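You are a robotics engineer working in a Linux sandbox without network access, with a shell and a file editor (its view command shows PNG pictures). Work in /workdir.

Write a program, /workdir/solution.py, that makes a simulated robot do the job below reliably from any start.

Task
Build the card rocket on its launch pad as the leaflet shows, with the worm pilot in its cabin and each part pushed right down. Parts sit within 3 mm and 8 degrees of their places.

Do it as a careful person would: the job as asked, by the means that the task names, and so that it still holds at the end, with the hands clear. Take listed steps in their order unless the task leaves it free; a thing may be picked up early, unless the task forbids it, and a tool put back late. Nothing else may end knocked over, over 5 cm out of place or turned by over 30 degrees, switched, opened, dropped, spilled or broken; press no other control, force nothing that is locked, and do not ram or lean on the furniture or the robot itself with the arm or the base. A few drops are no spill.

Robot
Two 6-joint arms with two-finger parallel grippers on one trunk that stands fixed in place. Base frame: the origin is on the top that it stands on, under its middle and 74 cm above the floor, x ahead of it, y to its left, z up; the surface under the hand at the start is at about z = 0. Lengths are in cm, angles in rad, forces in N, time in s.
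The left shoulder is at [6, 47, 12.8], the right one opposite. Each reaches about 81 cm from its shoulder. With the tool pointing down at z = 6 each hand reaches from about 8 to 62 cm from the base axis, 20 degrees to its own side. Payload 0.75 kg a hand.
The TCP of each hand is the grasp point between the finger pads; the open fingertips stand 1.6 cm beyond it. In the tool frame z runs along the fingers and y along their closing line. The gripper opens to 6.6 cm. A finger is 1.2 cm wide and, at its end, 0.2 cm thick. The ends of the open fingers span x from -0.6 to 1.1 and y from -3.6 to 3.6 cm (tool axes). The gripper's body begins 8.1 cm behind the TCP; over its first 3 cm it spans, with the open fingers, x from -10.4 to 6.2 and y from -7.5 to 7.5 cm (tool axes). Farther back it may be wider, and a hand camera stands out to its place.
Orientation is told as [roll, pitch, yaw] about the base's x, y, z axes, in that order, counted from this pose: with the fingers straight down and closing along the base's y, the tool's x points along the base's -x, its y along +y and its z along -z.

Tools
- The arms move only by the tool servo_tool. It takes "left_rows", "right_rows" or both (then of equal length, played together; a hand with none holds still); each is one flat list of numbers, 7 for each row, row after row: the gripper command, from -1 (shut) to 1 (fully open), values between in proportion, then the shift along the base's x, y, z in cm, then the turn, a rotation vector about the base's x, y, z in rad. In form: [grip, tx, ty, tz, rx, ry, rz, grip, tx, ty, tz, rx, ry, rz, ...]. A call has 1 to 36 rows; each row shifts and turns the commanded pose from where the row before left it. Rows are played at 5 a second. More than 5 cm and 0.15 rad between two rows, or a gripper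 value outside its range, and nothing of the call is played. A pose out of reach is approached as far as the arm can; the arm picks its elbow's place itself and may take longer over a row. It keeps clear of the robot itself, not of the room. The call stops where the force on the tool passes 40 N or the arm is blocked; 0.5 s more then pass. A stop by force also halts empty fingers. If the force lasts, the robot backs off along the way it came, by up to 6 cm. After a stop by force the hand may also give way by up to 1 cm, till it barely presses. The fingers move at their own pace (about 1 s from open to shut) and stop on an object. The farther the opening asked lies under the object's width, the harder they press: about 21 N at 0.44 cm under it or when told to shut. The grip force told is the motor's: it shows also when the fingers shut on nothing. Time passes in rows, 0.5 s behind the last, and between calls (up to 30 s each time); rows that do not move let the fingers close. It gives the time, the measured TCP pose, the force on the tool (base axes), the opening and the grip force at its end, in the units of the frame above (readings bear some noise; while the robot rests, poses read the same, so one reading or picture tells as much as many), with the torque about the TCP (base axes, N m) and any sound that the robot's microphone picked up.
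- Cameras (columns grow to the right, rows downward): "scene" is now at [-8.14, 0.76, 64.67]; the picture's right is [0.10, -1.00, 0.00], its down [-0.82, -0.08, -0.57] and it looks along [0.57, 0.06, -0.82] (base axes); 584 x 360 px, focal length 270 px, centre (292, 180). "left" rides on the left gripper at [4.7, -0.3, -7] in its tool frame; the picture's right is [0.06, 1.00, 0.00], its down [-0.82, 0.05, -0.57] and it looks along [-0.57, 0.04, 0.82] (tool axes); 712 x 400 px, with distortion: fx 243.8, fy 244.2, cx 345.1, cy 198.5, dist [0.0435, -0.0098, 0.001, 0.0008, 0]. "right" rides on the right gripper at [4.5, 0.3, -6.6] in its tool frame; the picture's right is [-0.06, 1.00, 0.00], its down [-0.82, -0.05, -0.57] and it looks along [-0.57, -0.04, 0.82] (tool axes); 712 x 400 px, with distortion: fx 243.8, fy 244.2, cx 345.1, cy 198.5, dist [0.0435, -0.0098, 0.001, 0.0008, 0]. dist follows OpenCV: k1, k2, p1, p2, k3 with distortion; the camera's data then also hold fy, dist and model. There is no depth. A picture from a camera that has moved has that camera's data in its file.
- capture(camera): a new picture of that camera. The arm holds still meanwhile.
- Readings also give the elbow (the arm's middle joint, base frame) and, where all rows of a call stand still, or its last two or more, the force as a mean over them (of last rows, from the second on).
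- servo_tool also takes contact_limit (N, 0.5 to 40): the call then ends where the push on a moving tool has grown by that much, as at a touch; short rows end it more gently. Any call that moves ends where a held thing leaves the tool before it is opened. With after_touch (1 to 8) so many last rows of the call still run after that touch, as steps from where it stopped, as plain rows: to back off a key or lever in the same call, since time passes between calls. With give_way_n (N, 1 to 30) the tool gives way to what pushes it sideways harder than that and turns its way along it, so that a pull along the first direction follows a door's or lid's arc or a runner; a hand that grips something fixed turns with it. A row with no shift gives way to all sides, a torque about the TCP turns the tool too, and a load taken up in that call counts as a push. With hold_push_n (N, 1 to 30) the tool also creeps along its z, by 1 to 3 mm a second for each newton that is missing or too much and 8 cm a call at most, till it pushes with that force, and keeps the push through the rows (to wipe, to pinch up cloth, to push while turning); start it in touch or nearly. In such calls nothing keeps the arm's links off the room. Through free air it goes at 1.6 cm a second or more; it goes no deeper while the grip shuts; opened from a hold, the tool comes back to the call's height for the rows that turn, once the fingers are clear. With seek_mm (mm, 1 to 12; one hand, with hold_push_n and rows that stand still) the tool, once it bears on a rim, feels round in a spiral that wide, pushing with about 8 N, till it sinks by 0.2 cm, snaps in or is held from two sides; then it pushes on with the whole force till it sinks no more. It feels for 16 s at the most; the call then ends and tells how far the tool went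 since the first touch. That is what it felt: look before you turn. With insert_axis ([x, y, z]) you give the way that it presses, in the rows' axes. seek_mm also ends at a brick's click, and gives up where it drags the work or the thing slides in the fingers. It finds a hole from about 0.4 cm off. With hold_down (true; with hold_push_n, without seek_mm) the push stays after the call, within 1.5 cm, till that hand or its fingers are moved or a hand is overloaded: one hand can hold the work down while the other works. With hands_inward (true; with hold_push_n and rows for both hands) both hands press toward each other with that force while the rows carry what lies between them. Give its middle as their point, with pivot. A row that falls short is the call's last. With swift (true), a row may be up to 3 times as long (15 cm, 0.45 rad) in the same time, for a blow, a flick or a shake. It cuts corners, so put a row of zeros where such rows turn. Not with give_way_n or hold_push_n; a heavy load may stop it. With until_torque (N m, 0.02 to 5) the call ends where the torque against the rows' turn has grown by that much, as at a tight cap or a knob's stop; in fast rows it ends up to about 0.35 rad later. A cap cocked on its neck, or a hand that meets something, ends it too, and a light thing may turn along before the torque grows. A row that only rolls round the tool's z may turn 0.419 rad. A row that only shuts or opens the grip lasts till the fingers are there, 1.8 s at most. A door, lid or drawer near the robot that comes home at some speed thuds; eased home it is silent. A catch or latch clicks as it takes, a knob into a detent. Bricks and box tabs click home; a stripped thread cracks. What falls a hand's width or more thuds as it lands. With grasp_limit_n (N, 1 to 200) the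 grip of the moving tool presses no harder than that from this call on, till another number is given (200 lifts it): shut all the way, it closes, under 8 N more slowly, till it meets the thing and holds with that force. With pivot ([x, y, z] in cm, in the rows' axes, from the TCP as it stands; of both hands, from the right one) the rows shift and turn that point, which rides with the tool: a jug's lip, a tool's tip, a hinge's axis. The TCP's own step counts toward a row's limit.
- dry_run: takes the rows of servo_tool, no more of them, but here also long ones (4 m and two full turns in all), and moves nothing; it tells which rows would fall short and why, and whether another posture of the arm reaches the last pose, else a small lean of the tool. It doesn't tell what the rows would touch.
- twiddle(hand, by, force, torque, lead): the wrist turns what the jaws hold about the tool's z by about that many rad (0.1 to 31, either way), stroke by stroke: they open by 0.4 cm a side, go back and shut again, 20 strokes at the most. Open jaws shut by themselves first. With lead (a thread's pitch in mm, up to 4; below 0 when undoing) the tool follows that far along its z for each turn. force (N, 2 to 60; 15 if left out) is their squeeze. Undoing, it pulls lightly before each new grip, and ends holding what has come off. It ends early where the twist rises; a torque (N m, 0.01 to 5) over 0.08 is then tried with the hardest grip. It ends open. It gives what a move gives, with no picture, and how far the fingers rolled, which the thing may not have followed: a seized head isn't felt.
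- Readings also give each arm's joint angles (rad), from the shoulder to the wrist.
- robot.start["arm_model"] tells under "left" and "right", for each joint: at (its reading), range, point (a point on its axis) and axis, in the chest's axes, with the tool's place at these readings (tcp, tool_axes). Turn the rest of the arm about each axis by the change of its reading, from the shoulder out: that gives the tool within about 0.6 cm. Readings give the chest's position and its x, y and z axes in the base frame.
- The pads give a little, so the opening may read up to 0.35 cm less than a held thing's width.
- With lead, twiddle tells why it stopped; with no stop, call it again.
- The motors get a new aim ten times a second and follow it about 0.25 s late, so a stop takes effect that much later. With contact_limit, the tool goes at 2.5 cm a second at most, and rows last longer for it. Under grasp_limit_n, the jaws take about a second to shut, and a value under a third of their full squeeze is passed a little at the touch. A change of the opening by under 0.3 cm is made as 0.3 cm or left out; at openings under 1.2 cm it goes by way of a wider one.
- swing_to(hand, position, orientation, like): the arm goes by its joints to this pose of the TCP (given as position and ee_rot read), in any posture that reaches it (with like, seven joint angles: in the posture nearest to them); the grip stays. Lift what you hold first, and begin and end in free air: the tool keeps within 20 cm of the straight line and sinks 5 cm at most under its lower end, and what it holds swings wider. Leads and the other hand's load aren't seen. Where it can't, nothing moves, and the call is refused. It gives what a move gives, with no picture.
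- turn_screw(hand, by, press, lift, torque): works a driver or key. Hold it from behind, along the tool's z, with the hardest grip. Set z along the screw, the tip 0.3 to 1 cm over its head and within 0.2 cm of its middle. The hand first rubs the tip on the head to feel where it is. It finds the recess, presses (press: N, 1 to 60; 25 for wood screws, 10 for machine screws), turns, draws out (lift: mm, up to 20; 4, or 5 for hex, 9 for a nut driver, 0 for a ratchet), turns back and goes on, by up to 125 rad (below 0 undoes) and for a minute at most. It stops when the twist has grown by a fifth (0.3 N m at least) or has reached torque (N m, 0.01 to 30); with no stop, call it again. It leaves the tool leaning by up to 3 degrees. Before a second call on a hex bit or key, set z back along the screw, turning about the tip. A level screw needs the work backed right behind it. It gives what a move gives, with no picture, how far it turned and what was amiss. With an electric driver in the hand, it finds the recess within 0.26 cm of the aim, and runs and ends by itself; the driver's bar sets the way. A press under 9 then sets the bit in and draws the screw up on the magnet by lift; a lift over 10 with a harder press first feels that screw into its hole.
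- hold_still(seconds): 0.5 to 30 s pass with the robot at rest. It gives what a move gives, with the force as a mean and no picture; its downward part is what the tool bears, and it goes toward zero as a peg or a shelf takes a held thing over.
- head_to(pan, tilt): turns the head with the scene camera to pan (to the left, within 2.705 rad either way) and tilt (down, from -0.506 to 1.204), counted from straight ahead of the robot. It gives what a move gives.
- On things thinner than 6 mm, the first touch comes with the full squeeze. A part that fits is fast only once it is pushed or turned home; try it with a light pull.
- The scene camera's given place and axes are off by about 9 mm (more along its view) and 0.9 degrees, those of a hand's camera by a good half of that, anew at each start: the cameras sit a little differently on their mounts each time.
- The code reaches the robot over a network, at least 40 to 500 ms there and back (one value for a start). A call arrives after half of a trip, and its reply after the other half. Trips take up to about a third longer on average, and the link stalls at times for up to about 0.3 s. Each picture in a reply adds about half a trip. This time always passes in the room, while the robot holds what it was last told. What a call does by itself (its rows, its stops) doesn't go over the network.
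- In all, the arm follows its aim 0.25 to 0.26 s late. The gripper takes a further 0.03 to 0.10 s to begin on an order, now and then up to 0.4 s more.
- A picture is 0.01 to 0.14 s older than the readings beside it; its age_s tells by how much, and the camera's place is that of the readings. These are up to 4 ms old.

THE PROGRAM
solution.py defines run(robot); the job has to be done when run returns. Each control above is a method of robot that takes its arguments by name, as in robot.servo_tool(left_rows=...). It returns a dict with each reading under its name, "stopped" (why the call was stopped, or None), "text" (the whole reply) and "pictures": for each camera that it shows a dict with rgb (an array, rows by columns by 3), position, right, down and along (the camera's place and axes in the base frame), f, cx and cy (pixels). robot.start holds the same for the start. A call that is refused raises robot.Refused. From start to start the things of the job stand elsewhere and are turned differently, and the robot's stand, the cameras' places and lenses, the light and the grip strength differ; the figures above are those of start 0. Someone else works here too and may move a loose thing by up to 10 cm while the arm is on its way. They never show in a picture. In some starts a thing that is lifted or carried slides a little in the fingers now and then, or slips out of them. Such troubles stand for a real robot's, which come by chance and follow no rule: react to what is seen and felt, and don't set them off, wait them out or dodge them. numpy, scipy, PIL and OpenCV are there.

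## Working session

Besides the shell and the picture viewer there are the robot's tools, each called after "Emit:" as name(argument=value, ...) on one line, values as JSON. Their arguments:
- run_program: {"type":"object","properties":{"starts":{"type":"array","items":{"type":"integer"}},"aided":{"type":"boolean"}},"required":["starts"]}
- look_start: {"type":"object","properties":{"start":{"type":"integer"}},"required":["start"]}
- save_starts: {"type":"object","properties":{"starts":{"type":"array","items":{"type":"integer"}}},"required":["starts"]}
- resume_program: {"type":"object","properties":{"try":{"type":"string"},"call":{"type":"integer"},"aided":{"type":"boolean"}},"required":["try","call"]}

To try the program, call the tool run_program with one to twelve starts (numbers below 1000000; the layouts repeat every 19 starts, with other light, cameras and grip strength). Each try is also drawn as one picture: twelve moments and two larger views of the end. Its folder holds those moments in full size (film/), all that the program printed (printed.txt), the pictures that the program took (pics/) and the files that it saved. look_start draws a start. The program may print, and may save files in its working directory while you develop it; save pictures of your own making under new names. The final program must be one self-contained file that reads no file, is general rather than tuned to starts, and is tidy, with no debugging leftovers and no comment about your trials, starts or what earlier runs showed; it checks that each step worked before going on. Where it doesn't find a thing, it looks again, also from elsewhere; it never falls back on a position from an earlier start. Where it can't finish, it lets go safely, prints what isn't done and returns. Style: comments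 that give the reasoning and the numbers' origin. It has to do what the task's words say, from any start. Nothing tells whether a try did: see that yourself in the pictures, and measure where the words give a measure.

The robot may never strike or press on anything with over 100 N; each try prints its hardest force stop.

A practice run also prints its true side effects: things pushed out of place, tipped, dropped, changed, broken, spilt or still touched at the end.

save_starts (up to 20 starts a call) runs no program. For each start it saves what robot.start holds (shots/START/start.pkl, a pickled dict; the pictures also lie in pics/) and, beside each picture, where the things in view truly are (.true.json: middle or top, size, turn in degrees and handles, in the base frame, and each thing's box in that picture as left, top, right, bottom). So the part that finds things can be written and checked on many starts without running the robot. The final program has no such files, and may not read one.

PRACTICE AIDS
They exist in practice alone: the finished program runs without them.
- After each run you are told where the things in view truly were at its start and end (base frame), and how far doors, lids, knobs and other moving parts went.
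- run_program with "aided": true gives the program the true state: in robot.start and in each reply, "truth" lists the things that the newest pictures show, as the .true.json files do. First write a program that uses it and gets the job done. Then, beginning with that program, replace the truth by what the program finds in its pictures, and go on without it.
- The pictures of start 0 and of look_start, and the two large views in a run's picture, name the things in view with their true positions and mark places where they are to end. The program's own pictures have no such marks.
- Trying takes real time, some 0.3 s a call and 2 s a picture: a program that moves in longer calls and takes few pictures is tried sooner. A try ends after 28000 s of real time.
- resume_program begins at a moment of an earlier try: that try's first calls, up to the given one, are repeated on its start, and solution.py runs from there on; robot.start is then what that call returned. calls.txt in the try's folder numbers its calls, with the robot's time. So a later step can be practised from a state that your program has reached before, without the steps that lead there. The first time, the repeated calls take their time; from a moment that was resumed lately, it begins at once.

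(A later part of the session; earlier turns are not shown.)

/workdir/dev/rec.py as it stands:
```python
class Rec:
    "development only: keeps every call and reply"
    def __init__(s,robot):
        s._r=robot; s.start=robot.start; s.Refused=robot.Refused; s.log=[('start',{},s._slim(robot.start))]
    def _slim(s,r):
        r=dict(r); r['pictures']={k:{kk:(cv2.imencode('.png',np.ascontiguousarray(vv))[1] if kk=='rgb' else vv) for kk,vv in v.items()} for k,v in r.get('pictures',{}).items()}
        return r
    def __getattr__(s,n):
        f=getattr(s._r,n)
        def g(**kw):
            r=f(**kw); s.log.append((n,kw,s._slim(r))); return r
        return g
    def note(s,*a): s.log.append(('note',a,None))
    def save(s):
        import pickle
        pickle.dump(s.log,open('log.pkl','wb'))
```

```bash
cd /workdir; ls; ls dev runs; cat dev/mk.sh; wc dev/*.py
```

```text
dev
pics
runs
shots
solution.py
start0
v
dev:
base.py
e1.py
e2.py
kit.py
lg.py
mk.sh
p1_geo.py
p2_shape.py
p3_parts.py
p4_view.py
p5_arm.py
rec.py
t1.py
t2.py
t3.py
t4.py
t5.py
t6.py

runs:
002_start0
003_start0
004_start0
005_start0
006_start0
006_start16
006_start6
007_start0
008_start0
009_start0
#!/bin/bash
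# mk.sh experiment.py : pieces + recorder + experiment -> solution.py
cd /workdir/dev; cat p[0-9]_*.py rec.py "$@" > ../solution.py; python3 -c "import ast;ast.parse(open('../solution.py').read())"
   29    95  1582 dev/base.py
   30    69  1616 dev/e1.py
   31    93  1488 dev/e2.py
   37   121  1836 dev/kit.py
    8    21   285 dev/lg.py
   89   247  1849 dev/p1_geo.py
   94   634  4554 dev/p2_shape.py
   30    46  1321 dev/p3_parts.py
  212  1382 11147 dev/p4_view.py
  133   662  5765 dev/p5_arm.py
   16    52   703 dev/rec.py
   24    68  1257 dev/t1.py
   29    92  1884 dev/t2.py
   46   135  2749 dev/t3.py
   21    67  1063 dev/t4.py
   41   125  2229 dev/t5.py
   32   104  1907 dev/t6.py
  902  4013 43235 total
```

```bash
cd /workdir/dev; cat p1_geo.py p2_shape.py p3_parts.py
```

```text
import itertools
import math

import cv2
import numpy as np
from scipy.spatial.transform import Rotation

# ---------------------------------------------------------------- geometry

X, Y, Z = np.eye(3)


def unit(v):
    v = np.asarray(v, float)
    return v / np.maximum(np.linalg.norm(v, axis=-1, keepdims=True), 1e-12)


def length(v):
    return float(np.linalg.norm(v))


def wrap(angle, period=2 * math.pi):
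    return (angle + period / 2) % period - period / 2


def turn(rotvec):
    return cv2.Rodrigues(np.asarray(rotvec, float))[0]


def rotvec_of(R):
    return Rotation.from_matrix(R).as_rotvec()


def pose(R=None, at=None):
    T = np.eye(4)
    if R is not None:
        T[:3, :3] = R
    if at is not None:
        T[:3, 3] = at
    return T


def inverse(T):
    return pose(T[:3, :3].T, -T[:3, :3].T @ T[:3, 3])


def apply(T, points):
    return np.asarray(points, float) @ T[:3, :3].T + T[:3, 3]


def nudge(x):
    """The pose of a shift x[:3] and a turn x[3:]."""
    return pose(turn(x[3:6]), x[:3])


def shifted(T, shift):
    return pose(at=shift) @ T


def turned(T, rotvec, about=None):
    """T turned about base axes through a point (its own origin if none is given)."""
    about = T[:3, 3] if about is None else about
    R = turn(rotvec)
    return pose(R, about - R @ about) @ T


def gap(A, B):
    """The shift and the turn, in base axes, that take pose A to pose B."""
    return np.r_[B[:3, 3] - A[:3, 3], rotvec_of(B[:3, :3] @ A[:3, :3].T)]


def swing(a, b):
    """The shortest turn that takes direction a to direction b."""
    axis = np.cross(a, b)
    return unit(axis) * math.atan2(length(axis), a @ b)


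def heading(v):
    return math.atan2(v[1], v[0])


def level(angle):
    return np.array([math.cos(angle), math.sin(angle), 0.0])


def tilt_of(T):
    return math.acos(np.clip(T[2, 2], -1, 1))


# ---------------------------------------------------------------- shapes

NONE, WOOD, SLOT, RED, ORANGE, BLUE, WHITE, GREY, GREEN, FINGER = range(10)


class Shape:
    """A painted mesh of convex faces (corners anticlockwise from outside).

    Marks are lines on its surface that the mesh does not hold (slits, windows, eyes):
    (points, paint on the left, paint on the right), as seen from outside.
    """

    def __init__(self, faces, marks=()):
        triangles, owner, normals, shared = [], [], [], {}
        for i, (corners, _) in enumerate(faces):
            c = np.array(corners, float)
            c = c[np.linalg.norm(c - np.roll(c, 1, 0), axis=1) > 1e-6]
            normals.append(unit(np.cross(c, np.roll(c, -1, 0)).sum(0)))
            triangles += [c[[0, k, k + 1]] for k in range(1, len(c) - 1)]
            owner += [i] * (len(c) - 2)
            for a, b in zip(c.round(4), np.roll(c, -1, 0).round(4)):
                shared.setdefault(tuple(sorted([tuple(a), tuple(b)])), []).append(i)
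        self.triangles = np.array(triangles)
        self.normals = np.array(normals)
        paints = np.array([paint for _, paint in faces])
        self.triangle_paints = paints[owner]
        pairs = {ends: f for ends, f in shared.items() if len(f) == 2}
        self.edges = np.array(list(pairs))
        self.sides = a, b = np.array(list(pairs.values())).T
        # Faces that meet at over 60 degrees show a clear line; a chamfer's two are too faint.
        bent = (self.normals[a] * self.normals[b]).sum(1) < math.cos(math.radians(60))
        self.sharp = bent | (paints[a] != paints[b])
        self.marks = np.array([line[k:k + 2] for line, *_ in marks
                               for k in range(len(line) - 1)]).reshape(-1, 2, 3)
        self.mark_paints = np.array([paints for line, *paints in marks
                                     for _ in line[1:]], int).reshape(-1, 2)
        self.points = np.unique(self.triangles.reshape(-1, 3).round(4), axis=0)

    def lines(self, eye):
        """The edges that can show from a point, and the paints beside them (-1: not known)."""
        to_eye = eye - self.edges[:, 0]
        a, b = ((self.normals[side] * to_eye).sum(1) > 0 for side in self.sides)
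        edges = self.edges[(a != b) | (self.sharp & a)]
        return (np.concatenate([edges, self.marks]),
                np.concatenate([np.full((len(edges), 2), -1), self.mark_paints]))


def lathe(profile, paint, count=40):
    """Faces of a body turned about z. The profile runs anticlockwise in (radius, height)."""
    ring = [level(a) for a in np.linspace(0, 2 * math.pi, count + 1)]
    paints = paint if isinstance(paint, list) else [paint] * len(profile)
    return [([r0 * p + z0 * Z, r0 * q + z0 * Z, r1 * q + z1 * Z, r1 * p + z1 * Z], colour)
            for (r0, z0), (r1, z1), colour in zip(profile, profile[1:], paints)
            for p, q in zip(ring, ring[1:])]


def plate(pieces, thickness, paint):
    """Faces of a plate in the x-z plane, made of convex pieces that run anticlockwise."""
    sides = [(a, b) for piece in pieces for a, b in zip(piece, piece[1:] + piece[:1])]
    h = thickness / 2
    faces = [[(x, -h, z) for x, z in piece] for piece in pieces]
    faces += [[(x, h, z) for x, z in piece[::-1]] for piece in pieces]
    faces += [[(a[0], -h, a[1]), (a[0], h, a[1]), (b[0], h, b[1]), (b[0], -h, b[1])]
              for a, b in sides if (b, a) not in sides]
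    return [(face, paint) for face in faces]


def block(half_x, thickness, low, high, paint):
    return plate([[(-half_x, low), (half_x, low), (half_x, high), (-half_x, high)]],
                 thickness, paint)


def quartered(line, left, right):
    """A mark and its three copies at right angles round z."""
    return [(np.array(line, float) @ turn(k * math.pi / 2 * Z).T, left, right) for k in range(4)]


def on_tube(outline, radius):
    """Points (across, height) carried along x onto a tube's wall."""
    return [(math.sqrt(radius ** 2 - y ** 2), y, z) for y, z in outline]


def loft(sections, paint):
    """Faces round a row of rectangles (z, x0, x1, y0, y1) with rising z, shut at the top."""
    rings = [[(x0, y0, z), (x1, y0, z), (x1, y1, z), (x0, y1, z)]
             for z, x0, x1, y0, y1 in sections]
    return [(rings[-1], paint)] + [([low[k - 1], low[k], high[k], high[k - 1]], paint)
                                   for low, high in zip(rings, rings[1:]) for k in range(4)]


def mirrored(faces):
    return [([(x, -y, z) for x, y, z in corners[::-1]], paint) for corners, paint in faces]


CENTRE_SHIFT=0.5
def make_pad(w=0.175,s=5.87,d=-0.16):
    h=7.5; c=w-d
    q=[([(c,c,0),(s,c,0),(h,h,0),(c,s,0)],WOOD),
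       ([(s,c,0),(s,-c,0),(h,-h,0),(h,h,0)],WOOD),
       ([(h,-h,-3),(h,h,-3),(h,h,0),(h,-h,0)],WOOD),
       ([(0,0,-3),(h,h,-3),(h,-h,-3)],WOOD),
       ([(w,w,d),(s,w,d),(s,c,0),(c,c,0)],WOOD),
       ([(c,-c,0),(s,-c,0),(s,-w,d),(w,-w,d)],WOOD),
       ([(s,-c,0),(s,c,0),(s,w,d),(s,-w,d)],SLOT),
       ([(0,0,d),(w,-w,d),(s,-w,d),(s,w,d),(w,w,d)],SLOT)]
    return Shape([(np.array(f)@turn(k*math.pi/2*Z).T,p) for f,p in q for k in range(4)])
PAD=make_pad()
OWN_COLOUR=np.array([0,.8,.8,.9,.9,.9,.3,.3,.9,.5])
def paint_likeness(rgb):
    def over(v,lo,hi): return np.clip((v-lo)/(hi-lo),0,1)
    r,g,b=np.log(np.moveaxis(rgb,-1,0)+6)
    warm,yellow=r-g,g-b
    L=np.ones((10,)+r.shape,np.float32)
    L[WOOD]=over(warm,0.02,0.1)*over(warm,0.5,0.4)*over(yellow,0.08,0.18)
    L[SLOT]=over(g,4.9,4.3)
    L[RED]=over(warm,0.4,0.65)*over(yellow,0.45,0.25)
    L[ORANGE]=over(warm,0.25,0.42)*over(yellow,0.35,0.6)
    L[BLUE]=over(b-r,0.25,0.55)
    tint=np.hypot(warm,yellow)
    L[WHITE]=over(tint,0.3,0.18)*over(g,3.9,4.3)
    L[GREY]=over(tint,0.3,0.18)*over(g,5.1,4.8)
    L[GREEN]=over(-warm,0.25,0.45)*over(yellow,0.45,0.65)
    L[FINGER]=over(g,4.7,4.3)*over(tint,0.35,0.2)
    return L
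```

```bash
cd /workdir/dev; cat p4_view.py p5_arm.py rec.py lg.py kit.py
```

```text
# ---------------------------------------------------------------- pictures

class View:
    """One picture with its lens, the camera's pose as read, and each paint's likeness."""

    def __init__(self, picture, white=None):
        self.rgb = np.asarray(picture["rgb"], np.float32)
        self.focal = np.array([picture["f"], picture.get("fy", picture["f"])], float)
        self.centre = np.array([picture["cx"], picture["cy"]], float) - CENTRE_SHIFT
        self.dist = np.array(picture.get("dist", np.zeros(5)), float)
        axes = np.column_stack([picture[k] for k in ("right", "down", "along")])
        self.read = pose(Rotation.from_matrix(axes).as_matrix(), picture["position"])
        self.size = np.array(self.rgb.shape[1::-1])
        self.white = self.find_white() if white is None else white
        self.likeness = paint_likeness(cv2.GaussianBlur(self.rgb, (0, 0), 0.7) / self.white)

    def find_white(self):
        """The camera's colour cast, from the table, wall and paper, which are bright and grey."""
        pixels = self.rgb[::3, ::3].reshape(-1, 3)
        top = pixels.max(1)
        pale = (top > 90) & (top < 245) & (pixels.min(1) > 0.65 * top)
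        pale &= pixels[:, 0] > 0.9 * pixels[:, 1]
        if pale.sum() < 100:
            return np.ones(3, np.float32)
        return np.median(pixels[pale] / pixels[pale, 1:2], axis=0)

    def project(self, points):
        depth = np.maximum(points[..., 2], 1e-3)
        x, y = points[..., 0] / depth, points[..., 1] / depth
        k1, k2, p1, p2, k3 = self.dist
        r2 = np.minimum(x * x + y * y, 3.5)     # the lens formula folds back beyond the corners
        gain = 1 + r2 * (k1 + r2 * (k2 + r2 * k3))
        return np.stack([x * gain + 2 * p1 * x * y + p2 * (r2 + 2 * x * x),
                         y * gain + 2 * p2 * x * y + p1 * (r2 + 2 * y * y)],
                        -1) * self.focal + self.centre

    def rays(self, pixels):
        flat = ((np.asarray(pixels, float) - self.centre) / self.focal).reshape(-1, 1, 2)
        flat = cv2.undistortPoints(flat, np.eye(3), self.dist).reshape(-1, 2)
        return np.column_stack([flat, np.ones(len(flat))])

    def holds(self, pixels, margin=3):
        return ((pixels > margin) & (pixels < self.size - 1 - margin)).all(-1)

    def colours(self, pixels):
        return cv2.remap(self.rgb, pixels.astype(np.float32), None, cv2.INTER_CUBIC,
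                         borderMode=cv2.BORDER_REPLICATE)

    def like(self, paints, pixels):
        column, row = np.moveaxis(np.clip(np.rint(pixels), 0, self.size - 1).astype(int), -1, 0)
        return self.likeness[paints, row, column]


def cast(bodies, rays):
    """Depth and paint of the first face on each ray. Bodies: (shape, pose in the camera)."""
    depth, paint = np.full(len(rays), np.inf), np.full(len(rays), NONE)
    for shape, T in bodies:
        a, b, c = np.moveaxis(apply(T, shape.triangles), 1, 0)
        ab = np.cross(a, b)
        volume = (ab * c).sum(1)
        front = np.flatnonzero(volume < 0)
        a, b, c = a[front], b[front], c[front]
        u, v, w = rays @ ab[front].T, rays @ np.cross(b, c).T, rays @ np.cross(c, a).T
        ray, face = np.nonzero((u < 0) & (v < 0) & (w < 0))
        hit = volume[front[face]] / (u[ray, face] + v[ray, face] + w[ray, face])
        order = np.argsort(-hit)
        order = order[hit[order] < depth[ray[order]]]
        depth[ray[order]] = hit[order]
        paint[ray[order]] = shape.triangle_paints[front[face[order]]]
    return depth, paint


class Outline:
    """Points along the edges of one body that a view should show, with the paints beside them."""

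    def __init__(self, view, shape, T, bodies, spacing=3.0):
        lines, paints = shape.lines(inverse(T)[:3, 3])
        ends = apply(T, lines)
        pixels = np.minimum(np.linalg.norm(np.diff(view.project(ends), axis=1)[:, 0], axis=1), 600)
        total = np.r_[0, np.cumsum(pixels + 1e-6)]
        steps = np.arange(spacing / 2, total[-1], spacing)
        line = np.searchsorted(total, steps) - 1
        share = ((steps - total[line]) / (pixels[line] + 1e-6))[:, None]
        points = lines[line, 0] * (1 - share) + lines[line, 1] * share
        seen = apply(T, points)
        at = view.project(seen)
        along = unit(view.project(seen + 0.01 * unit(ends[line, 1] - ends[line, 0])) - at)
        across = np.column_stack([-along[:, 1], along[:, 0]])
        paints = paints[line]
        keep = np.flatnonzero(view.holds(at) & (seen[:, 2] > 1))
        if len(keep):
            rays = [seen[keep] / seen[keep, 2:]] + [
                view.rays(at[keep] + step * across[keep]) for step in (-1.8, 1.8)]
            depth, paint = cast(bodies, np.concatenate(rays))
            beside = paint.reshape(3, -1)[1:].T
            paints[keep] = np.where(paints[keep] < 0, beside, paints[keep])
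            shown = depth[:len(keep)] > seen[keep, 2] - 0.08
            if FINGER not in shape.triangle_paints:
                shown &= (beside != FINGER).all(1)
            keep = keep[shown & (paints[keep] != NONE).any(1)]
        self.view, self.points, self.at = view, points[keep], at[keep]
        self.along, self.across, self.paints = along[keep], across[keep], paints[keep]
        self.crease = self.paints[:, 0] == self.paints[:, 1]

    def strength(self, offsets):
        """How sharp and how well coloured an edge lies at offsets across each point.

        The offsets are half a pixel apart; the outermost four on each side get no answer.
        """
        spots = self.at[:, None] + offsets[:, None] * self.across[:, None]
        colours = sum(self.view.colours(spots + step * self.along[:, None])
                      for step in (-1.2, 0, 1.2)) / 3
        slope = np.linalg.norm(colours[:, 6:-2] - colours[:, 2:-6]
                               + colours[:, 5:-3] - colours[:, 3:-5], axis=2) / 3
        suits = 1.0
        for own, other, spot in ((0, 1, spots[:, :-8]), (1, 0, spots[:, 8:])):
            own, other = self.paints[:, own, None], self.paints[:, other, None]
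            suits = suits * np.where(own == NONE, 1 - OWN_COLOUR[other] * self.view.like(other, spot),
                                     self.view.like(own, spot))
        return slope, suits

    def match(self, reach):
        """Find each point's edge within reach (pixels): its offset and a weight from 0 to 1."""
        self.offset, self.weight = np.zeros((2, len(self.at)))
        if not len(self.at):
            return
        offsets = np.arange(-reach - 2.5, reach + 2.6, 0.5)
        slope, suits = self.strength(offsets)
        before, here, after = slope[:, :-2], slope[:, 1:-1], slope[:, 2:]
        offsets = offsets[5:-5]
        # Picture grain makes slopes of about 2 grey levels a pixel, true edges of 5 to 50.
        merit = ((here >= before) & (here > after)) * suits[:, 1:-1] * here ** 2 / (here ** 2 + 25)
        best = (np.arange(len(merit)),
                (merit * here ** 0.3 / (1 + (1.5 * offsets / reach) ** 2)).argmax(1))
        bend = np.minimum(before[best] - 2 * here[best] + after[best], -1e-6)
        self.offset = offsets[best[1]] + np.clip(0.25 * (before - after)[best] / bend, -0.25, 0.25)
        self.weight = merit[best] * np.where(self.crease, 0.5 * (reach <= 3), 1.0)

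    def errors(self, T):
        moved = self.view.project(apply(T, self.points)) - self.at
        return (moved * self.across).sum(1) - self.offset


class Fit:
    """Least-squares fit of parameters so that the bodies' edges fall on those in the pictures.

    layout(x) lists (view, bodies to fit, bodies that only hide things); `spread` holds each
    parameter's standard deviation round zero before the pictures are heard.
    """

    def __init__(self, layout, spread, reaches=(8, 5, 3, 2, 2), start=None, spacing=3.0):
        spread = np.asarray(spread, float)
        self.x = np.zeros(len(spread)) if start is None else np.array(start, float)
        for reach in reaches:
            self.outlines = [Outline(view, shape, T, fitted + hiding, spacing)
                             for view, fitted, hiding in layout(self.x) for shape, T in fitted]
            for outline in self.outlines:
                outline.match(reach)
            weight = np.concatenate([outline.weight for outline in self.outlines])
            error = self.errors(layout, self.x)
            slopes = np.column_stack([self.errors(layout, self.x + step) - error
                                      for step in 1e-3 * np.diag(spread)]) / 1e-3
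            step = np.zeros(len(spread))
            for tolerance in np.geomspace(reach, max(reach / 4, 0.5), 6):
                # Neighbouring points err together, so each counts as if it were a pixel out.
                w = weight / (1 + ((error + slopes @ step) / tolerance) ** 2) ** 2
                w = w / max(1, reach / 3) ** 2
                normal = slopes.T @ (w[:, None] * slopes) + np.eye(len(spread))
                step = -np.linalg.solve(normal, slopes.T @ (w * error) + self.x / spread)
            self.x = self.x + step * spread
        self.doubt = np.sqrt(np.diag(np.linalg.inv(normal))) * spread
        self.residual = error = self.errors(layout, self.x)
        # The share of each body's outline that was found where the fit puts it.
        self.found, self.counts = [], []
        for outline in self.outlines:
            own, error = np.split(error, [len(outline.at)])
            good = (outline.weight > 0.2) & (np.abs(own) < 1.0)
            self.counts.append(int((~outline.crease).sum()))
            self.found.append(float(good[~outline.crease].sum()) / max(self.counts[-1], 1))

    def errors(self, layout, x):
        poses = [T for _, fitted, _ in layout(x) for _, T in fitted]
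        return np.concatenate([o.errors(T) for o, T in zip(self.outlines, poses)])


def best_shift(view, shape, T, hiding, reach):
    """Slide a body's outline over the picture: the best shift (pixels) and its merit, 0 to 1."""
    outline = Outline(view, shape, T, [(shape, T)] + hiding, spacing=5.0)
    use = ~outline.crease
    if use.sum() < 8:
        return np.zeros(2), 0.0
    at, across, paints = outline.at[use], outline.across[use], outline.paints[use]
    stride = 1 + reach // 16
    steps = np.arange(-reach, reach + 1, stride)
    shifts = np.stack(np.meshgrid(steps, steps), -1).reshape(-1, 2)
    sides = [at[:, None] + shifts + k * (1.5 + stride / 2) * across[:, None] for k in (-1, 1)]
    contrast = ((view.colours(sides[0]) - view.colours(sides[1])) ** 2).sum(2)
    merit = contrast / (contrast + 15 ** 2)
    for k in (0, 1):
        own, other = paints[:, k, None], paints[:, 1 - k, None]
        merit = merit * np.where(own == NONE, 1 - OWN_COLOUR[other] * view.like(other, sides[k]),
                                 view.like(own, sides[k]))
    merit = merit.mean(0)
    return shifts[merit.argmax()], float(merit.max())


def slid(view, T, shift, point=(0, 0, 0)):
    """A pose in the camera, swung about the camera so that a point of it moves by some pixels."""
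    seen = apply(T, point)
    return pose(turn(swing(unit(seen), unit(view.rays(view.project(seen) + shift)[0])))) @ T


# ---------------------------------------------------------------- arms

DOWN = np.diag([-1.0, 1.0, -1.0])       # tool axes at roll = pitch = yaw = 0
JOINTS = [0, 1, 3, 4, 5, 6]             # the third of the seven readings is a dummy
FULL_OPENING = 6.6
# How far (rad) each joint trails its command while it moves: friction over stiffness.
TRAIL = np.array([0.002, 0.012, 0.008, 0.002, 0.003, 0.002])
STIFFNESS = np.array([100., 140., 120., 20., 30., 20.])


def tool_pose(at, yaw, lean):
    """The tool pointing down, leant so that the fingers reach out along the yaw."""
    return pose(turn(yaw * Z) @ turn(-lean * Y) @ DOWN, at)


def between(A, B, share):
    g = gap(A, B) * share
    return pose(turn(g[3:]) @ A[:3, :3], A[:3, 3] + g[:3])


class Arm:
    """One arm, moved in true poses: the readings corrected by calibrated joint offsets."""

    def __init__(self, robot, side):
        self.robot, self.side = robot, side
        start = robot.start
        model = start["arm_model"][side]
        chest = pose(np.array(start["chest axes"]).T, start["chest position"])
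        self.rest = np.array(model["at"])[JOINTS]
        self.limits = np.array(model["range"])[JOINTS]
        self.axes = unit(np.array(model["axis"])[JOINTS]) @ chest[:3, :3].T
        self.points = apply(chest, np.array(model["point"])[JOINTS])
        self.rest_tool = chest @ pose(
            Rotation.from_matrix(np.array(model["tool_axes"]).T).as_matrix(), model["tcp"])
        self.shoulder = self.points[1]
        self.offsets, self.mount_error = np.zeros(6), np.zeros(6)
        self.lag = np.zeros(6)          # command minus reading, per joint
        self.grip = 1.0
        self.hear(start)
        view = View(start["pictures"][side])
        self.white = view.white
        self.given_mount = inverse(self.chain(self.joints)[0]) @ view.read

    def chain(self, joints):
        """The tool's pose, and the matrix that turns joint steps into its shift and turn."""
        T, axes, points = np.eye(4), [], []
        for axis, point, angle in zip(self.axes, self.points, joints - self.rest):
            axes.append(T[:3, :3] @ axis)
            points.append(apply(T, point))
            R = turn(axis * angle)
            T = T @ pose(R, point - R @ point)
        T = T @ self.rest_tool
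        return T, np.vstack([np.cross(axes, T[:3, 3] - np.array(points)).T, np.transpose(axes)])

    def solve(self, T, joints):
        """The joint angles near the given ones that put the tool at T, or None."""
        for _ in range(25):
            here, slopes = self.chain(joints)
            miss = gap(here, T)
            if length(miss[:3]) < 1e-3 and length(miss[3:]) < 1e-4:
                return joints
            step = np.linalg.lstsq(slopes, miss, rcond=None)[0]
            joints = joints + step * min(1, 0.4 / np.abs(step).max())
        return None

    def hear(self, reply):
        def reading(name):
            return np.array(reply[f"{self.side}_{name}"], float)
        T = pose(Rotation.from_euler("xyz", reading("ee_rot")).as_matrix() @ DOWN,
                 reading("position"))
        # The pose reads finer than the joint angles do.
        coarse = reading("joint angles")[JOINTS]
        fine = self.solve(T, coarse)
        self.joints = coarse if fine is None else fine
        self.opening, self.force = float(reading("opening")), reading("wrist_force")

    @property
    def tool(self):
        return self.chain(self.joints + self.offsets)[0]

    @property
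    def mount(self):
        return self.given_mount @ nudge(self.mount_error)

    def play(self, commands, grips=None, **options):
        """Send the command through joint positions; returns why it stopped, or None."""
        last = self.joints + self.lag
        poses = [self.chain(q)[0] for q in [last] + commands]
        grips = [self.grip] * len(commands) if grips is None else grips
        rows = []
        for A, B, grip in zip(poses, poses[1:], grips):
            step = gap(A, B)
            count = math.ceil(max(length(step[:3]) / 4.9, length(step[3:]) / 0.148, 1))
            rows += [[float(grip)] + (step / count).tolist()] * count
        for first in range(0, len(rows), 36):
            flat = [v for row in rows[first:first + 36] for v in row]
            reply = self.robot.servo_tool(**{f"{self.side}_rows": flat}, **options)
            self.hear(reply)
            if reply["stopped"]:
                break
        self.grip = grips[-1]
        self.lag = commands[-1] - self.joints
        self.reply = reply
        return reply["stopped"]

    def move(self, *goals, pace=3.0):
        """Go through true poses on straight lines, leading each joint by its trail."""
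        T, q, lag, commands = self.tool, self.joints, np.clip(self.lag, -TRAIL, TRAIL), []
        self.lag = lag
        for goal in goals:
            step = gap(T, goal)
            count = math.ceil(max(length(step[:3]) / pace, length(step[3:]) / 0.11, 1))
            for k in range(1, count + 1):
                new = self.solve(between(T, goal, k / count), q + self.offsets) - self.offsets
                lag = lag + (np.sign(new - q) * TRAIL - lag) * np.minimum(np.abs(new - q) / 0.001, 1)
                q = new
                commands.append(q + lag)
            T = goal
        return self.play(commands)

    def settle(self, goal, within=0.06, tries=6):
        for k in range(tries):
            miss = gap(self.tool, goal)
            if length(miss[:3]) < within and length(miss[3:]) < within / 8:
                return k
            self.move(goal)
        return tries

    def set_opening(self, width, **options):
        q = self.joints + self.lag
        self.play([q] * 2, [np.clip(2 * width / FULL_OPENING - 1, -1, 1)] * 2, **options)


class Rec:
    "development only: keeps every call and reply"
    def __init__(s,robot):
        s._r=robot; s.start=robot.start; s.Refused=robot.Refused; s.log=[('start',{},s._slim(robot.start))]
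    def _slim(s,r):
        r=dict(r); r['pictures']={k:{kk:(cv2.imencode('.png',np.ascontiguousarray(vv))[1] if kk=='rgb' else vv) for kk,vv in v.items()} for k,v in r.get('pictures',{}).items()}
        return r
    def __getattr__(s,n):
        f=getattr(s._r,n)
        def g(**kw):
            r=f(**kw); s.log.append((n,kw,s._slim(r))); return r
        return g
    def note(s,*a): s.log.append(('note',a,None))
    def save(s):
        import pickle
        pickle.dump(s.log,open('log.pkl','wb'))
import pickle,cv2,numpy as np,glob
def load(run):
    f=glob.glob(f'/workdir/runs/{run}*/**/log.pkl',recursive=True)[0]
    log=pickle.load(open(f,'rb'))
    for n,kw,r in log:
        if r:
            for p in r['pictures'].values(): p['rgb']=cv2.imdecode(p['rgb'],1)
    return log
import sys,glob; sys.path.insert(0,'/workdir/dev')
from lg import load
for f in sorted(glob.glob('/workdir/dev/p[0-9]_*.py')): exec(compile(open(f).read(),f,'exec'))
np.set_printoptions(precision=3,suppress=True,linewidth=200)
def draw(view,outlines,k=3,box=None,pad=25,gamma=0.8):
    pts=np.concatenate([o.at for o in outlines])
    if box is None:
        lo=np.maximum(pts.min(0)-pad,0).astype(int); hi=np.minimum(pts.max(0)+pad,view.size).astype(int)
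    else: lo,hi=np.array(box[:2]),np.array(box[2:])
    im=(255*(view.rgb[lo[1]:hi[1],lo[0]:hi[0],::-1]/255)**gamma).astype(np.uint8)
    im=cv2.resize(im,None,fx=k,fy=k,interpolation=cv2.INTER_CUBIC)
    for o in outlines:
        w=getattr(o,'weight',np.ones(len(o.at))); off=getattr(o,'offset',np.zeros(len(o.at)))
        for p,ww,oo,c in zip(o.at,w,off,o.crease):
            q=((p-lo+0.5)*k-0.5)
            col=((255,255,0) if c else (0,255,0)) if ww>0.2*(0.5 if c else 1) and abs(oo)<1 else (255,0,255)
            cv2.circle(im,tuple(np.rint(q*16).astype(int)),16,col,-1,cv2.LINE_AA,4)
    return im[::-1,::-1] if view.size[0]>600 else im
def sheet(ims,name='/workdir/v/a.png',W=1500):
    rows=[];cur=[];w=0
    for im in ims:
        if cur and w+im.shape[1]>W: rows.append(cur);cur=[];w=0
        cur.append(im);w+=im.shape[1]
    rows.append(cur)
    W=max(sum(i.shape[1] for i in r) for r in rows)
    out=[]
    for r in rows:
        h=max(i.shape[0] for i in r); a=np.zeros((h,W,3),np.uint8); x=0
        for i in r: a[:i.shape[0],x:x+i.shape[1]]=i; x+=i.shape[1]
        out.append(a)
    cv2.imwrite(name,np.vstack(out))
R0=np.diag([-1.,1.,-1.])
def tool_of(r,side): return pose(Rotation.from_euler('xyz',r[side+'_ee_rot']).as_matrix()@R0,r[side+'_position'])
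def truth_of(r):
    T={}
    for t in r['truth']: T.setdefault(t['name'],[]).append(t)
    return T
```

```bash
cd /workdir/dev; cat t3.py t5.py e2.py; ls ../runs/004_start0 ../runs/004_start0/pics ../runs/006_start0 ../runs/006_start0/pics; cat ../shots/0/pics/000_scene.true.json | head -c 3500
```

```text
from kit import *
import pickle
from scipy.optimize import least_squares
out=pickle.load(open('/workdir/v/cal.pkl','rb'))
IDX=[0,1,3,4,5,6]
def chain(m,chest,q):
    T=np.eye(4); ax=[];pt=[]
    for j in IDX:
        a=unit(m['axis'][j]); p=np.array(m['point'][j])+chest
        ax.append(T[:3,:3]@a); pt.append(apply(T,p))
        T=T@turned(np.eye(4),a*(q[j]-m['at'][j]),p)
    return T@pose(Rotation.from_matrix(np.array(m['tool_axes']).T).as_matrix(),np.array(m['tcp'])+chest),np.array(ax),np.array(pt)
for run,d in out.items():
  for side in ('left','right'):
    res=[r for r in d['res'] if r['side']==side and r['found']>0.8]
    m=d['start']['arm_model'][side]; chest=np.array(d['start']['chest position'])
    data=[]; fk=[]; mt=[]
    for r in res:
        q=r['r'][side+'_joint angles']; T,ax,pt=chain(m,chest,q); tool=tool_of(r['r'],side)
        fk.append(gap(T,tool)); mt.append(gap(np.eye(4),inverse(tool)@r['read'])[:3])
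        # gravity lever arms
        com_hand=pt[4]+T[:3,2]*9-T[:3,0]*1.0
        tq=np.array([[np.cross(c-pt[j],-Z)@ax[j] for j in range(6)] for c in (com_hand,(pt[2]+pt[4])/2,(pt[1]+pt[2])/2)])
        tq[1,3:]=0; tq[2,2:]=0
        tau=(tq[0]*1.0+tq[1]*0.7+tq[2]*0.8)/50
        F=np.array(r['r'][side+'_wrist_force']);M=np.array(r['r'][side+'_torque'])
        fr=np.array([(np.cross(tool[:3,3]-pt[j],F)/100+M)@ax[j] for j in range(6)])
        data.append((r,ax,pt,tau,fr))
    print(run,side,len(res),'fk',np.abs(fk).max(0),'mount',np.mean(mt,0),np.std(mt,0))
    for mode in (0,1,2):
        def resid(x,full=False):
            E=[]
            for r,ax,pt,tau,fr in data:
                dq=x[:6]+(x[12:18]*tau if mode>0 else 0)+(x[21:27]*np.tanh(tau/0.01) if mode>1 else 0)
                C=r['read']@nudge(x[6:12])
                for j in range(5,-1,-1): C=turned(C,ax[j]*dq[j],pt[j])
                Ct=d['W']@nudge([x[18],x[19],0,0,0,x[20]])@inverse(r['T'])
                E.append(gap(C,Ct))
            E=np.array(E)
            if full: return E
            return np.r_[(E/[.1,.1,.1,.004,.004,.004]).ravel(),x/np.r_[[.05]*6,.4,.4,.4,.01,.01,.01,[.1]*6,.03,.03,.005,[.02]*6]]
        s=least_squares(resid,np.zeros(27),loss='soft_l1'); E=resid(s.x,True)
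        print('  mode',mode,'rms',E[:,:3].std(0),np.degrees(E[:,3:].std(0)),'off',np.degrees(s.x[:6]).round(1),'mnt',s.x[6:9].round(2),np.degrees(s.x[9:12]).round(1),'sag',np.degrees(s.x[12:18]).round(1),'play',np.degrees(s.x[21:27]).round(2))
    if run=='006_start6' and side=='left':
        for e,(r,ax,pt,tau,fr) in zip(E,data):
            J=np.vstack([np.cross(ax,r['read'][:3,3]-pt).T/30,ax.T]); print(e[:3].round(2),np.degrees(np.linalg.solve(J,e/[30,30,30,1,1,1])).round(2),tau.round(2),np.round(r['r'][side+'_joint angles'],2))
from kit import *
log=load('005')
items=[]
for n,kw,r in log[1:]:
    if n=='servo_tool': last=r
    if n=='capture': items.append((kw['camera'],r['pictures'][kw['camera']],last))
mnt={'left':np.r_[-0.07,0.18,0.16,np.radians([-0.4,0.1,0.2])],'right':np.r_[0.16,0.25,-1.62,np.radians([.1,.2,.2])]}
white={k:View(p).white for k,p in log[0][2]['pictures'].items()}
V=[]
for side,p,last in items[3:]:
    v=View(p,white[side]); V.append((side,v,inverse(tool_of(last,side))@v.read@nudge(mnt[side]),last[side+'_opening']))
print([o for *_,o in V])
g=np.array([1.7,-0.35,0.7,0.0,0.2,-1.25,1.65,0.15,1.6]); dm={'left':np.zeros(6),'right':np.zeros(6)}
def mk(g):
    f=loft([(-3.0,*g[5:]),tuple(g[:5])],FINGER); return Shape(f),Shape(mirrored(f))
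def movepts(P,s,g,dg):
    Q=P*[1,s,1]; t=(Q[:,2]+3)/(g[0]+3)
    def sec(g): return [g[5+k]*(1-t)+g[1+k]*t for k in range(4)]
    a=sec(g);b=sec(g+dg); u=(Q[:,0]-a[0])/(a[1]-a[0]); w=(Q[:,1]-a[2])/(a[3]-a[2])
    return np.column_stack([b[0]+u*(b[1]-b[0]),s*(b[2]+w*(b[3]-b[2])),-3+t*(g[0]+dg[0]+3)])
for reach in (14,10,8,5,3,2,2):
    sh=mk(g); O=[]
    for side,v,M,o in V:
        B=[(sh[k],inverse(M@nudge(dm[side]))@pose(at=[0,s*o/2,0])) for k,s in enumerate((1,-1))]
        for (S,T),s in zip(B,(1,-1)):
            ol=Outline(v,S,T,B); ol.match(reach); O.append((ol,ol.points.copy(),s,side,M,o))
    def err(x):
        E=[]
        for ol,P,s,side,M,o in O:
            ol.points=movepts(P,s,g,x[:9]); d=dm[side]+(x[9:15] if side=='left' else x[15:])
            E.append(ol.errors(inverse(M@nudge(d))@pose(at=[0,s*o/2,0])))
        return np.concatenate(E)
    e=err(np.zeros(21)); J=np.column_stack([(err(np.eye(21)[k]*1e-4)-e)/1e-4 for k in range(21)])
    w0=np.concatenate([o[0].weight*~o[0].crease for o in O]); pr=1/np.r_[[1]*9,([.02]*3+[.002]*3)*2]**2; x=np.zeros(21)
    for tol in np.geomspace(reach,max(reach/4,.5),5):
        w=w0/(1+((e+J@x)/tol)**2)**2
        x=-np.linalg.solve(J.T@(w[:,None]*J)+np.diag(pr),J.T@(w*e)+pr*np.r_[np.zeros(9),dm['left'],dm['right']])
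    g=g+x[:9]; dm['left']+=x[9:15]; dm['right']+=x[15:]
    print(g,np.median(np.abs(e[w0>.3])))
print(dm)
sheet([draw(O[i][0].view,[O[i][0],O[i+1][0]],2,pad=10,gamma=.6) for i in (0,2,12,14,20,22)])
def run(robot):
    robot=Rec(robot); np.set_printoptions(precision=3,suppress=True,linewidth=200)
    out=open('out.txt','w')
    def P(*a): print(*a,file=out,flush=True)
    L,R=Arm(robot,'left'),Arm(robot,'right')
    pad=np.array([t for t in robot.start['truth'] if t['name']=='launch pad'][0]['centre']); 
    L.move(tool_pose([25,28,24],0,0)); R.move(tool_pose([25,-28,24],0,0))
    A=R; az=heading(pad-A.shoulder)
    G=tool_pose([pad[0],pad[1],14],az,0.3)
    A.move(G); B=pose(turn(az*Z),G[:3,3])
    def go(rows,**kw):
        A.hear(robot.servo_tool(right_rows=[float(v) for r in rows for v in [1]+list(r)+[0]*(6-len(r))],**kw))
        g=gap(G,A.tool); return np.r_[B[:3,:3].T@g[:3]*10,B[:3,:3].T@g[3:]*1000]
    def stat(tag,D): D=np.array(D); P(tag,'mean',D.mean(0).round(1),'sd',D.std(0).round(2)); P('    tang',D[:,1].round(1),'rad',D[:,0].round(1))
    go([[0,0,0]]*30)
    for a in (0.0005,0.005,0.02,0.06):
        stat('tiny z %g'%a,[go([[0,0,a*(-1)**k]]) for k in range(12)])
    for n,kw in ((1,{}),(4,{}),(12,{}),(4,{'contact_limit':30})):
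        D=[]
        for k in range(10):
            go([[0,0,3]]); D.append(go([[0,0,-3/n]]*n,**kw))
        stat('down 3cm in %d %s'%(n,kw),D)
    D=[]
    for k in range(10):
        go([[0,0,3]]); D.append(go([[0,0,-1]]*3+[[0,0,0]]*5))
    stat('down 3cm +hold',D)
    D=[]
    for k in range(10):
        go([[0,0,3]]); D.append(go([[0,0,-1]]*3+[[0,0,.001],[0,0,-.001]]*8))
    stat('down 3cm +tiny',D)
    robot.save()
../runs/004_start0:
calls.txt
film
film.png
pics
printed.txt
solution.py

../runs/004_start0/pics:
000_left.json
000_left.png
000_right.json
000_right.png
000_scene.json
000_scene.png
003_left.json
003_left.png
007_left.json
007_left.png
011_left.json
011_left.png
014_left.json
014_left.png
018_left.json
018_left.png
022_left.json
022_left.png
025_left.json
025_left.png
029_left.json
029_left.png
035_right.json
035_right.png
038_right.json
038_right.png
042_right.json
042_right.png
046_right.json
046_right.png
050_right.json
050_right.png
053_right.json
053_right.png
057_right.json
057_right.png
061_right.json
061_right.png

../runs/006_start0:
calls.txt
film
film.png
log.pkl
pics
printed.txt
solution.py

../runs/006_start0/pics:
000_left.json
000_left.png
000_right.json
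000_right.png
000_scene.json
000_scene.png
005_left.json
005_left.png
007_left.json
007_left.png
010_left.json
010_left.png
012_left.json
012_left.png
014_left.json
014_left.png
017_left.json
017_left.png
019_left.json
019_left.png
022_left.json
022_left.png
024_left.json
024_left.png
026_left.json
026_left.png
029_left.json
029_left.png
031_left.json
031_left.png
034_left.json
034_left.png
036_left.json
036_left.png
038_left.json
038_left.png
041_left.json
041_left.png
043_left.json
043_left.png
046_left.json
046_left.png
048_left.json
048_left.png
051_left.json
051_left.png
053_left.json
053_left.png
056_left.json
056_left.png
058_left.json
058_left.png
061_left.json
061_left.png
063_left.json
063_left.png
065_left.json
065_left.png
068_left.json
068_left.png
070_left.json
070_left.png
073_left.json
073_left.png
075_left.json
075_left.png
078_left.json
078_left.png
080_left.json
080_left.png
083_left.json
083_left.png
085_left.json
085_left.png
087_left.json
087_left.png
090_left.json
090_left.png
092_left.json
092_left.png
095_left.json
095_left.png
099_right.json
099_right.png
101_right.json
101_right.png
104_right.json
104_right.png
106_right.json
106_right.png
109_right.json
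109_right.png
111_right.json
111_right.png
113_right.json
113_right.png
115_right.json
115_right.png
118_right.json
118_right.png
120_right.json
120_right.png
122_right.json
122_right.png
125_right.json
125_right.png
127_right.json
127_right.png
129_right.json
129_right.png
132_right.json
132_right.png
134_right.json
134_right.png
136_right.json
136_right.png
138_right.json
138_right.png
141_right.json
141_right.png
143_right.json
143_right.png
145_right.json
145_right.png
148_right.json
148_right.png
150_right.json
150_right.png
153_right.json
153_right.png
155_right.json
155_right.png
157_right.json
157_right.png
159_right.json
159_right.png
161_right.json
161_right.png
164_right.json
164_right.png
166_right.json
166_right.png
168_right.json
168_right.png
170_right.json
170_right.png
173_right.json
173_right.png
175_right.json
175_right.png
177_right.json
177_right.png
179_right.json
179_right.png
181_right.json
181_right.png
184_right.json
184_right.png
{"time_s": 0.0, "things": [{"name": "launch pad", "centre": [33.6, -0.2, 2.4], "size": [15.0, 15.0, 3.0], "yaw": -89.0, "tilt": 0, "foot_top_z": [0.9, 3.9], "box": [281, 155, 339, 209]}, {"name": "fin card", "centre": [20.0, 7.6, 3.6], "size": [11.6, 0.3, 4.8], "yaw": -89.0, "tilt": 0, "foot_top_z": [1.2, 6.0], "box": [254, 215, 300, 227]}, {"name": "fin card", "centre": [20.3, -8.4, 3.6], "size": [11.6, 0.3, 4.8], "yaw": -89.0, "tilt": 0, "foot_top_z": [1.2, 6.0], "box": [317, 220, 364, 232]}, {"name": "slit tube", "centre": [28.9, 25.3, 4.0], "size": [4.8, 4.8, 7.2], "yaw": 72.0, "tilt": 12, "foot_top_z": [-0.1, 8.2], "box": [202, 169, 230, 198]}, {"name": "cabin deck", "centre": [43.2, -14.8, 2.7], "size": [5.2, 5.2, 3.5], "yaw": -12.0, "tilt": 0, "foot_top_z": [0.9, 4.4], "box": [354, 149, 372, 167]}, {"name": "worm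 pilot", "centre": [23.5, -16.3, 3.4], "size": [2.3, 2.3, 5.0], "yaw": -116.0, "tilt": 0, "foot_top_z": [0.9, 5.9], "box": [366, 211, 378, 225]}, {"name": "cabin tube", "centre": [37.4, 16.4, 4.1], "size": [4.8, 4.8, 6.4], "yaw": 19.0, "tilt": 0, "foot_top_z": [0.9, 7.3], "box": [244, 148, 264, 175]}, {"name": "nose cone", "centre": [32.4, -21.4, 4.2], "size": [4.8, 4.8, 6.6], "yaw": -157.0, "tilt": 0, "foot_top_z": [0.9, 7.5], "box": [379, 181, 399, 200]}, {"name": "rocket project board", "centre": [41.1, -0.1, 1.2], "size": [46.0, 53.0, 2.3], "yaw": -89.0, "tilt": 0, "foot_top_z": [0.0, 2.3], "box": [215, 126, 402, 258]}, {"name": "rocket leaflet", "centre": [57.0, 0.2, 14.2], "size": [42.0, 19.3, 26.5], "yaw": -89.0, "tilt": 0, "foot_top_z": [0.9, 27.4], "box": [244, 35, 403, 151]}]}
```

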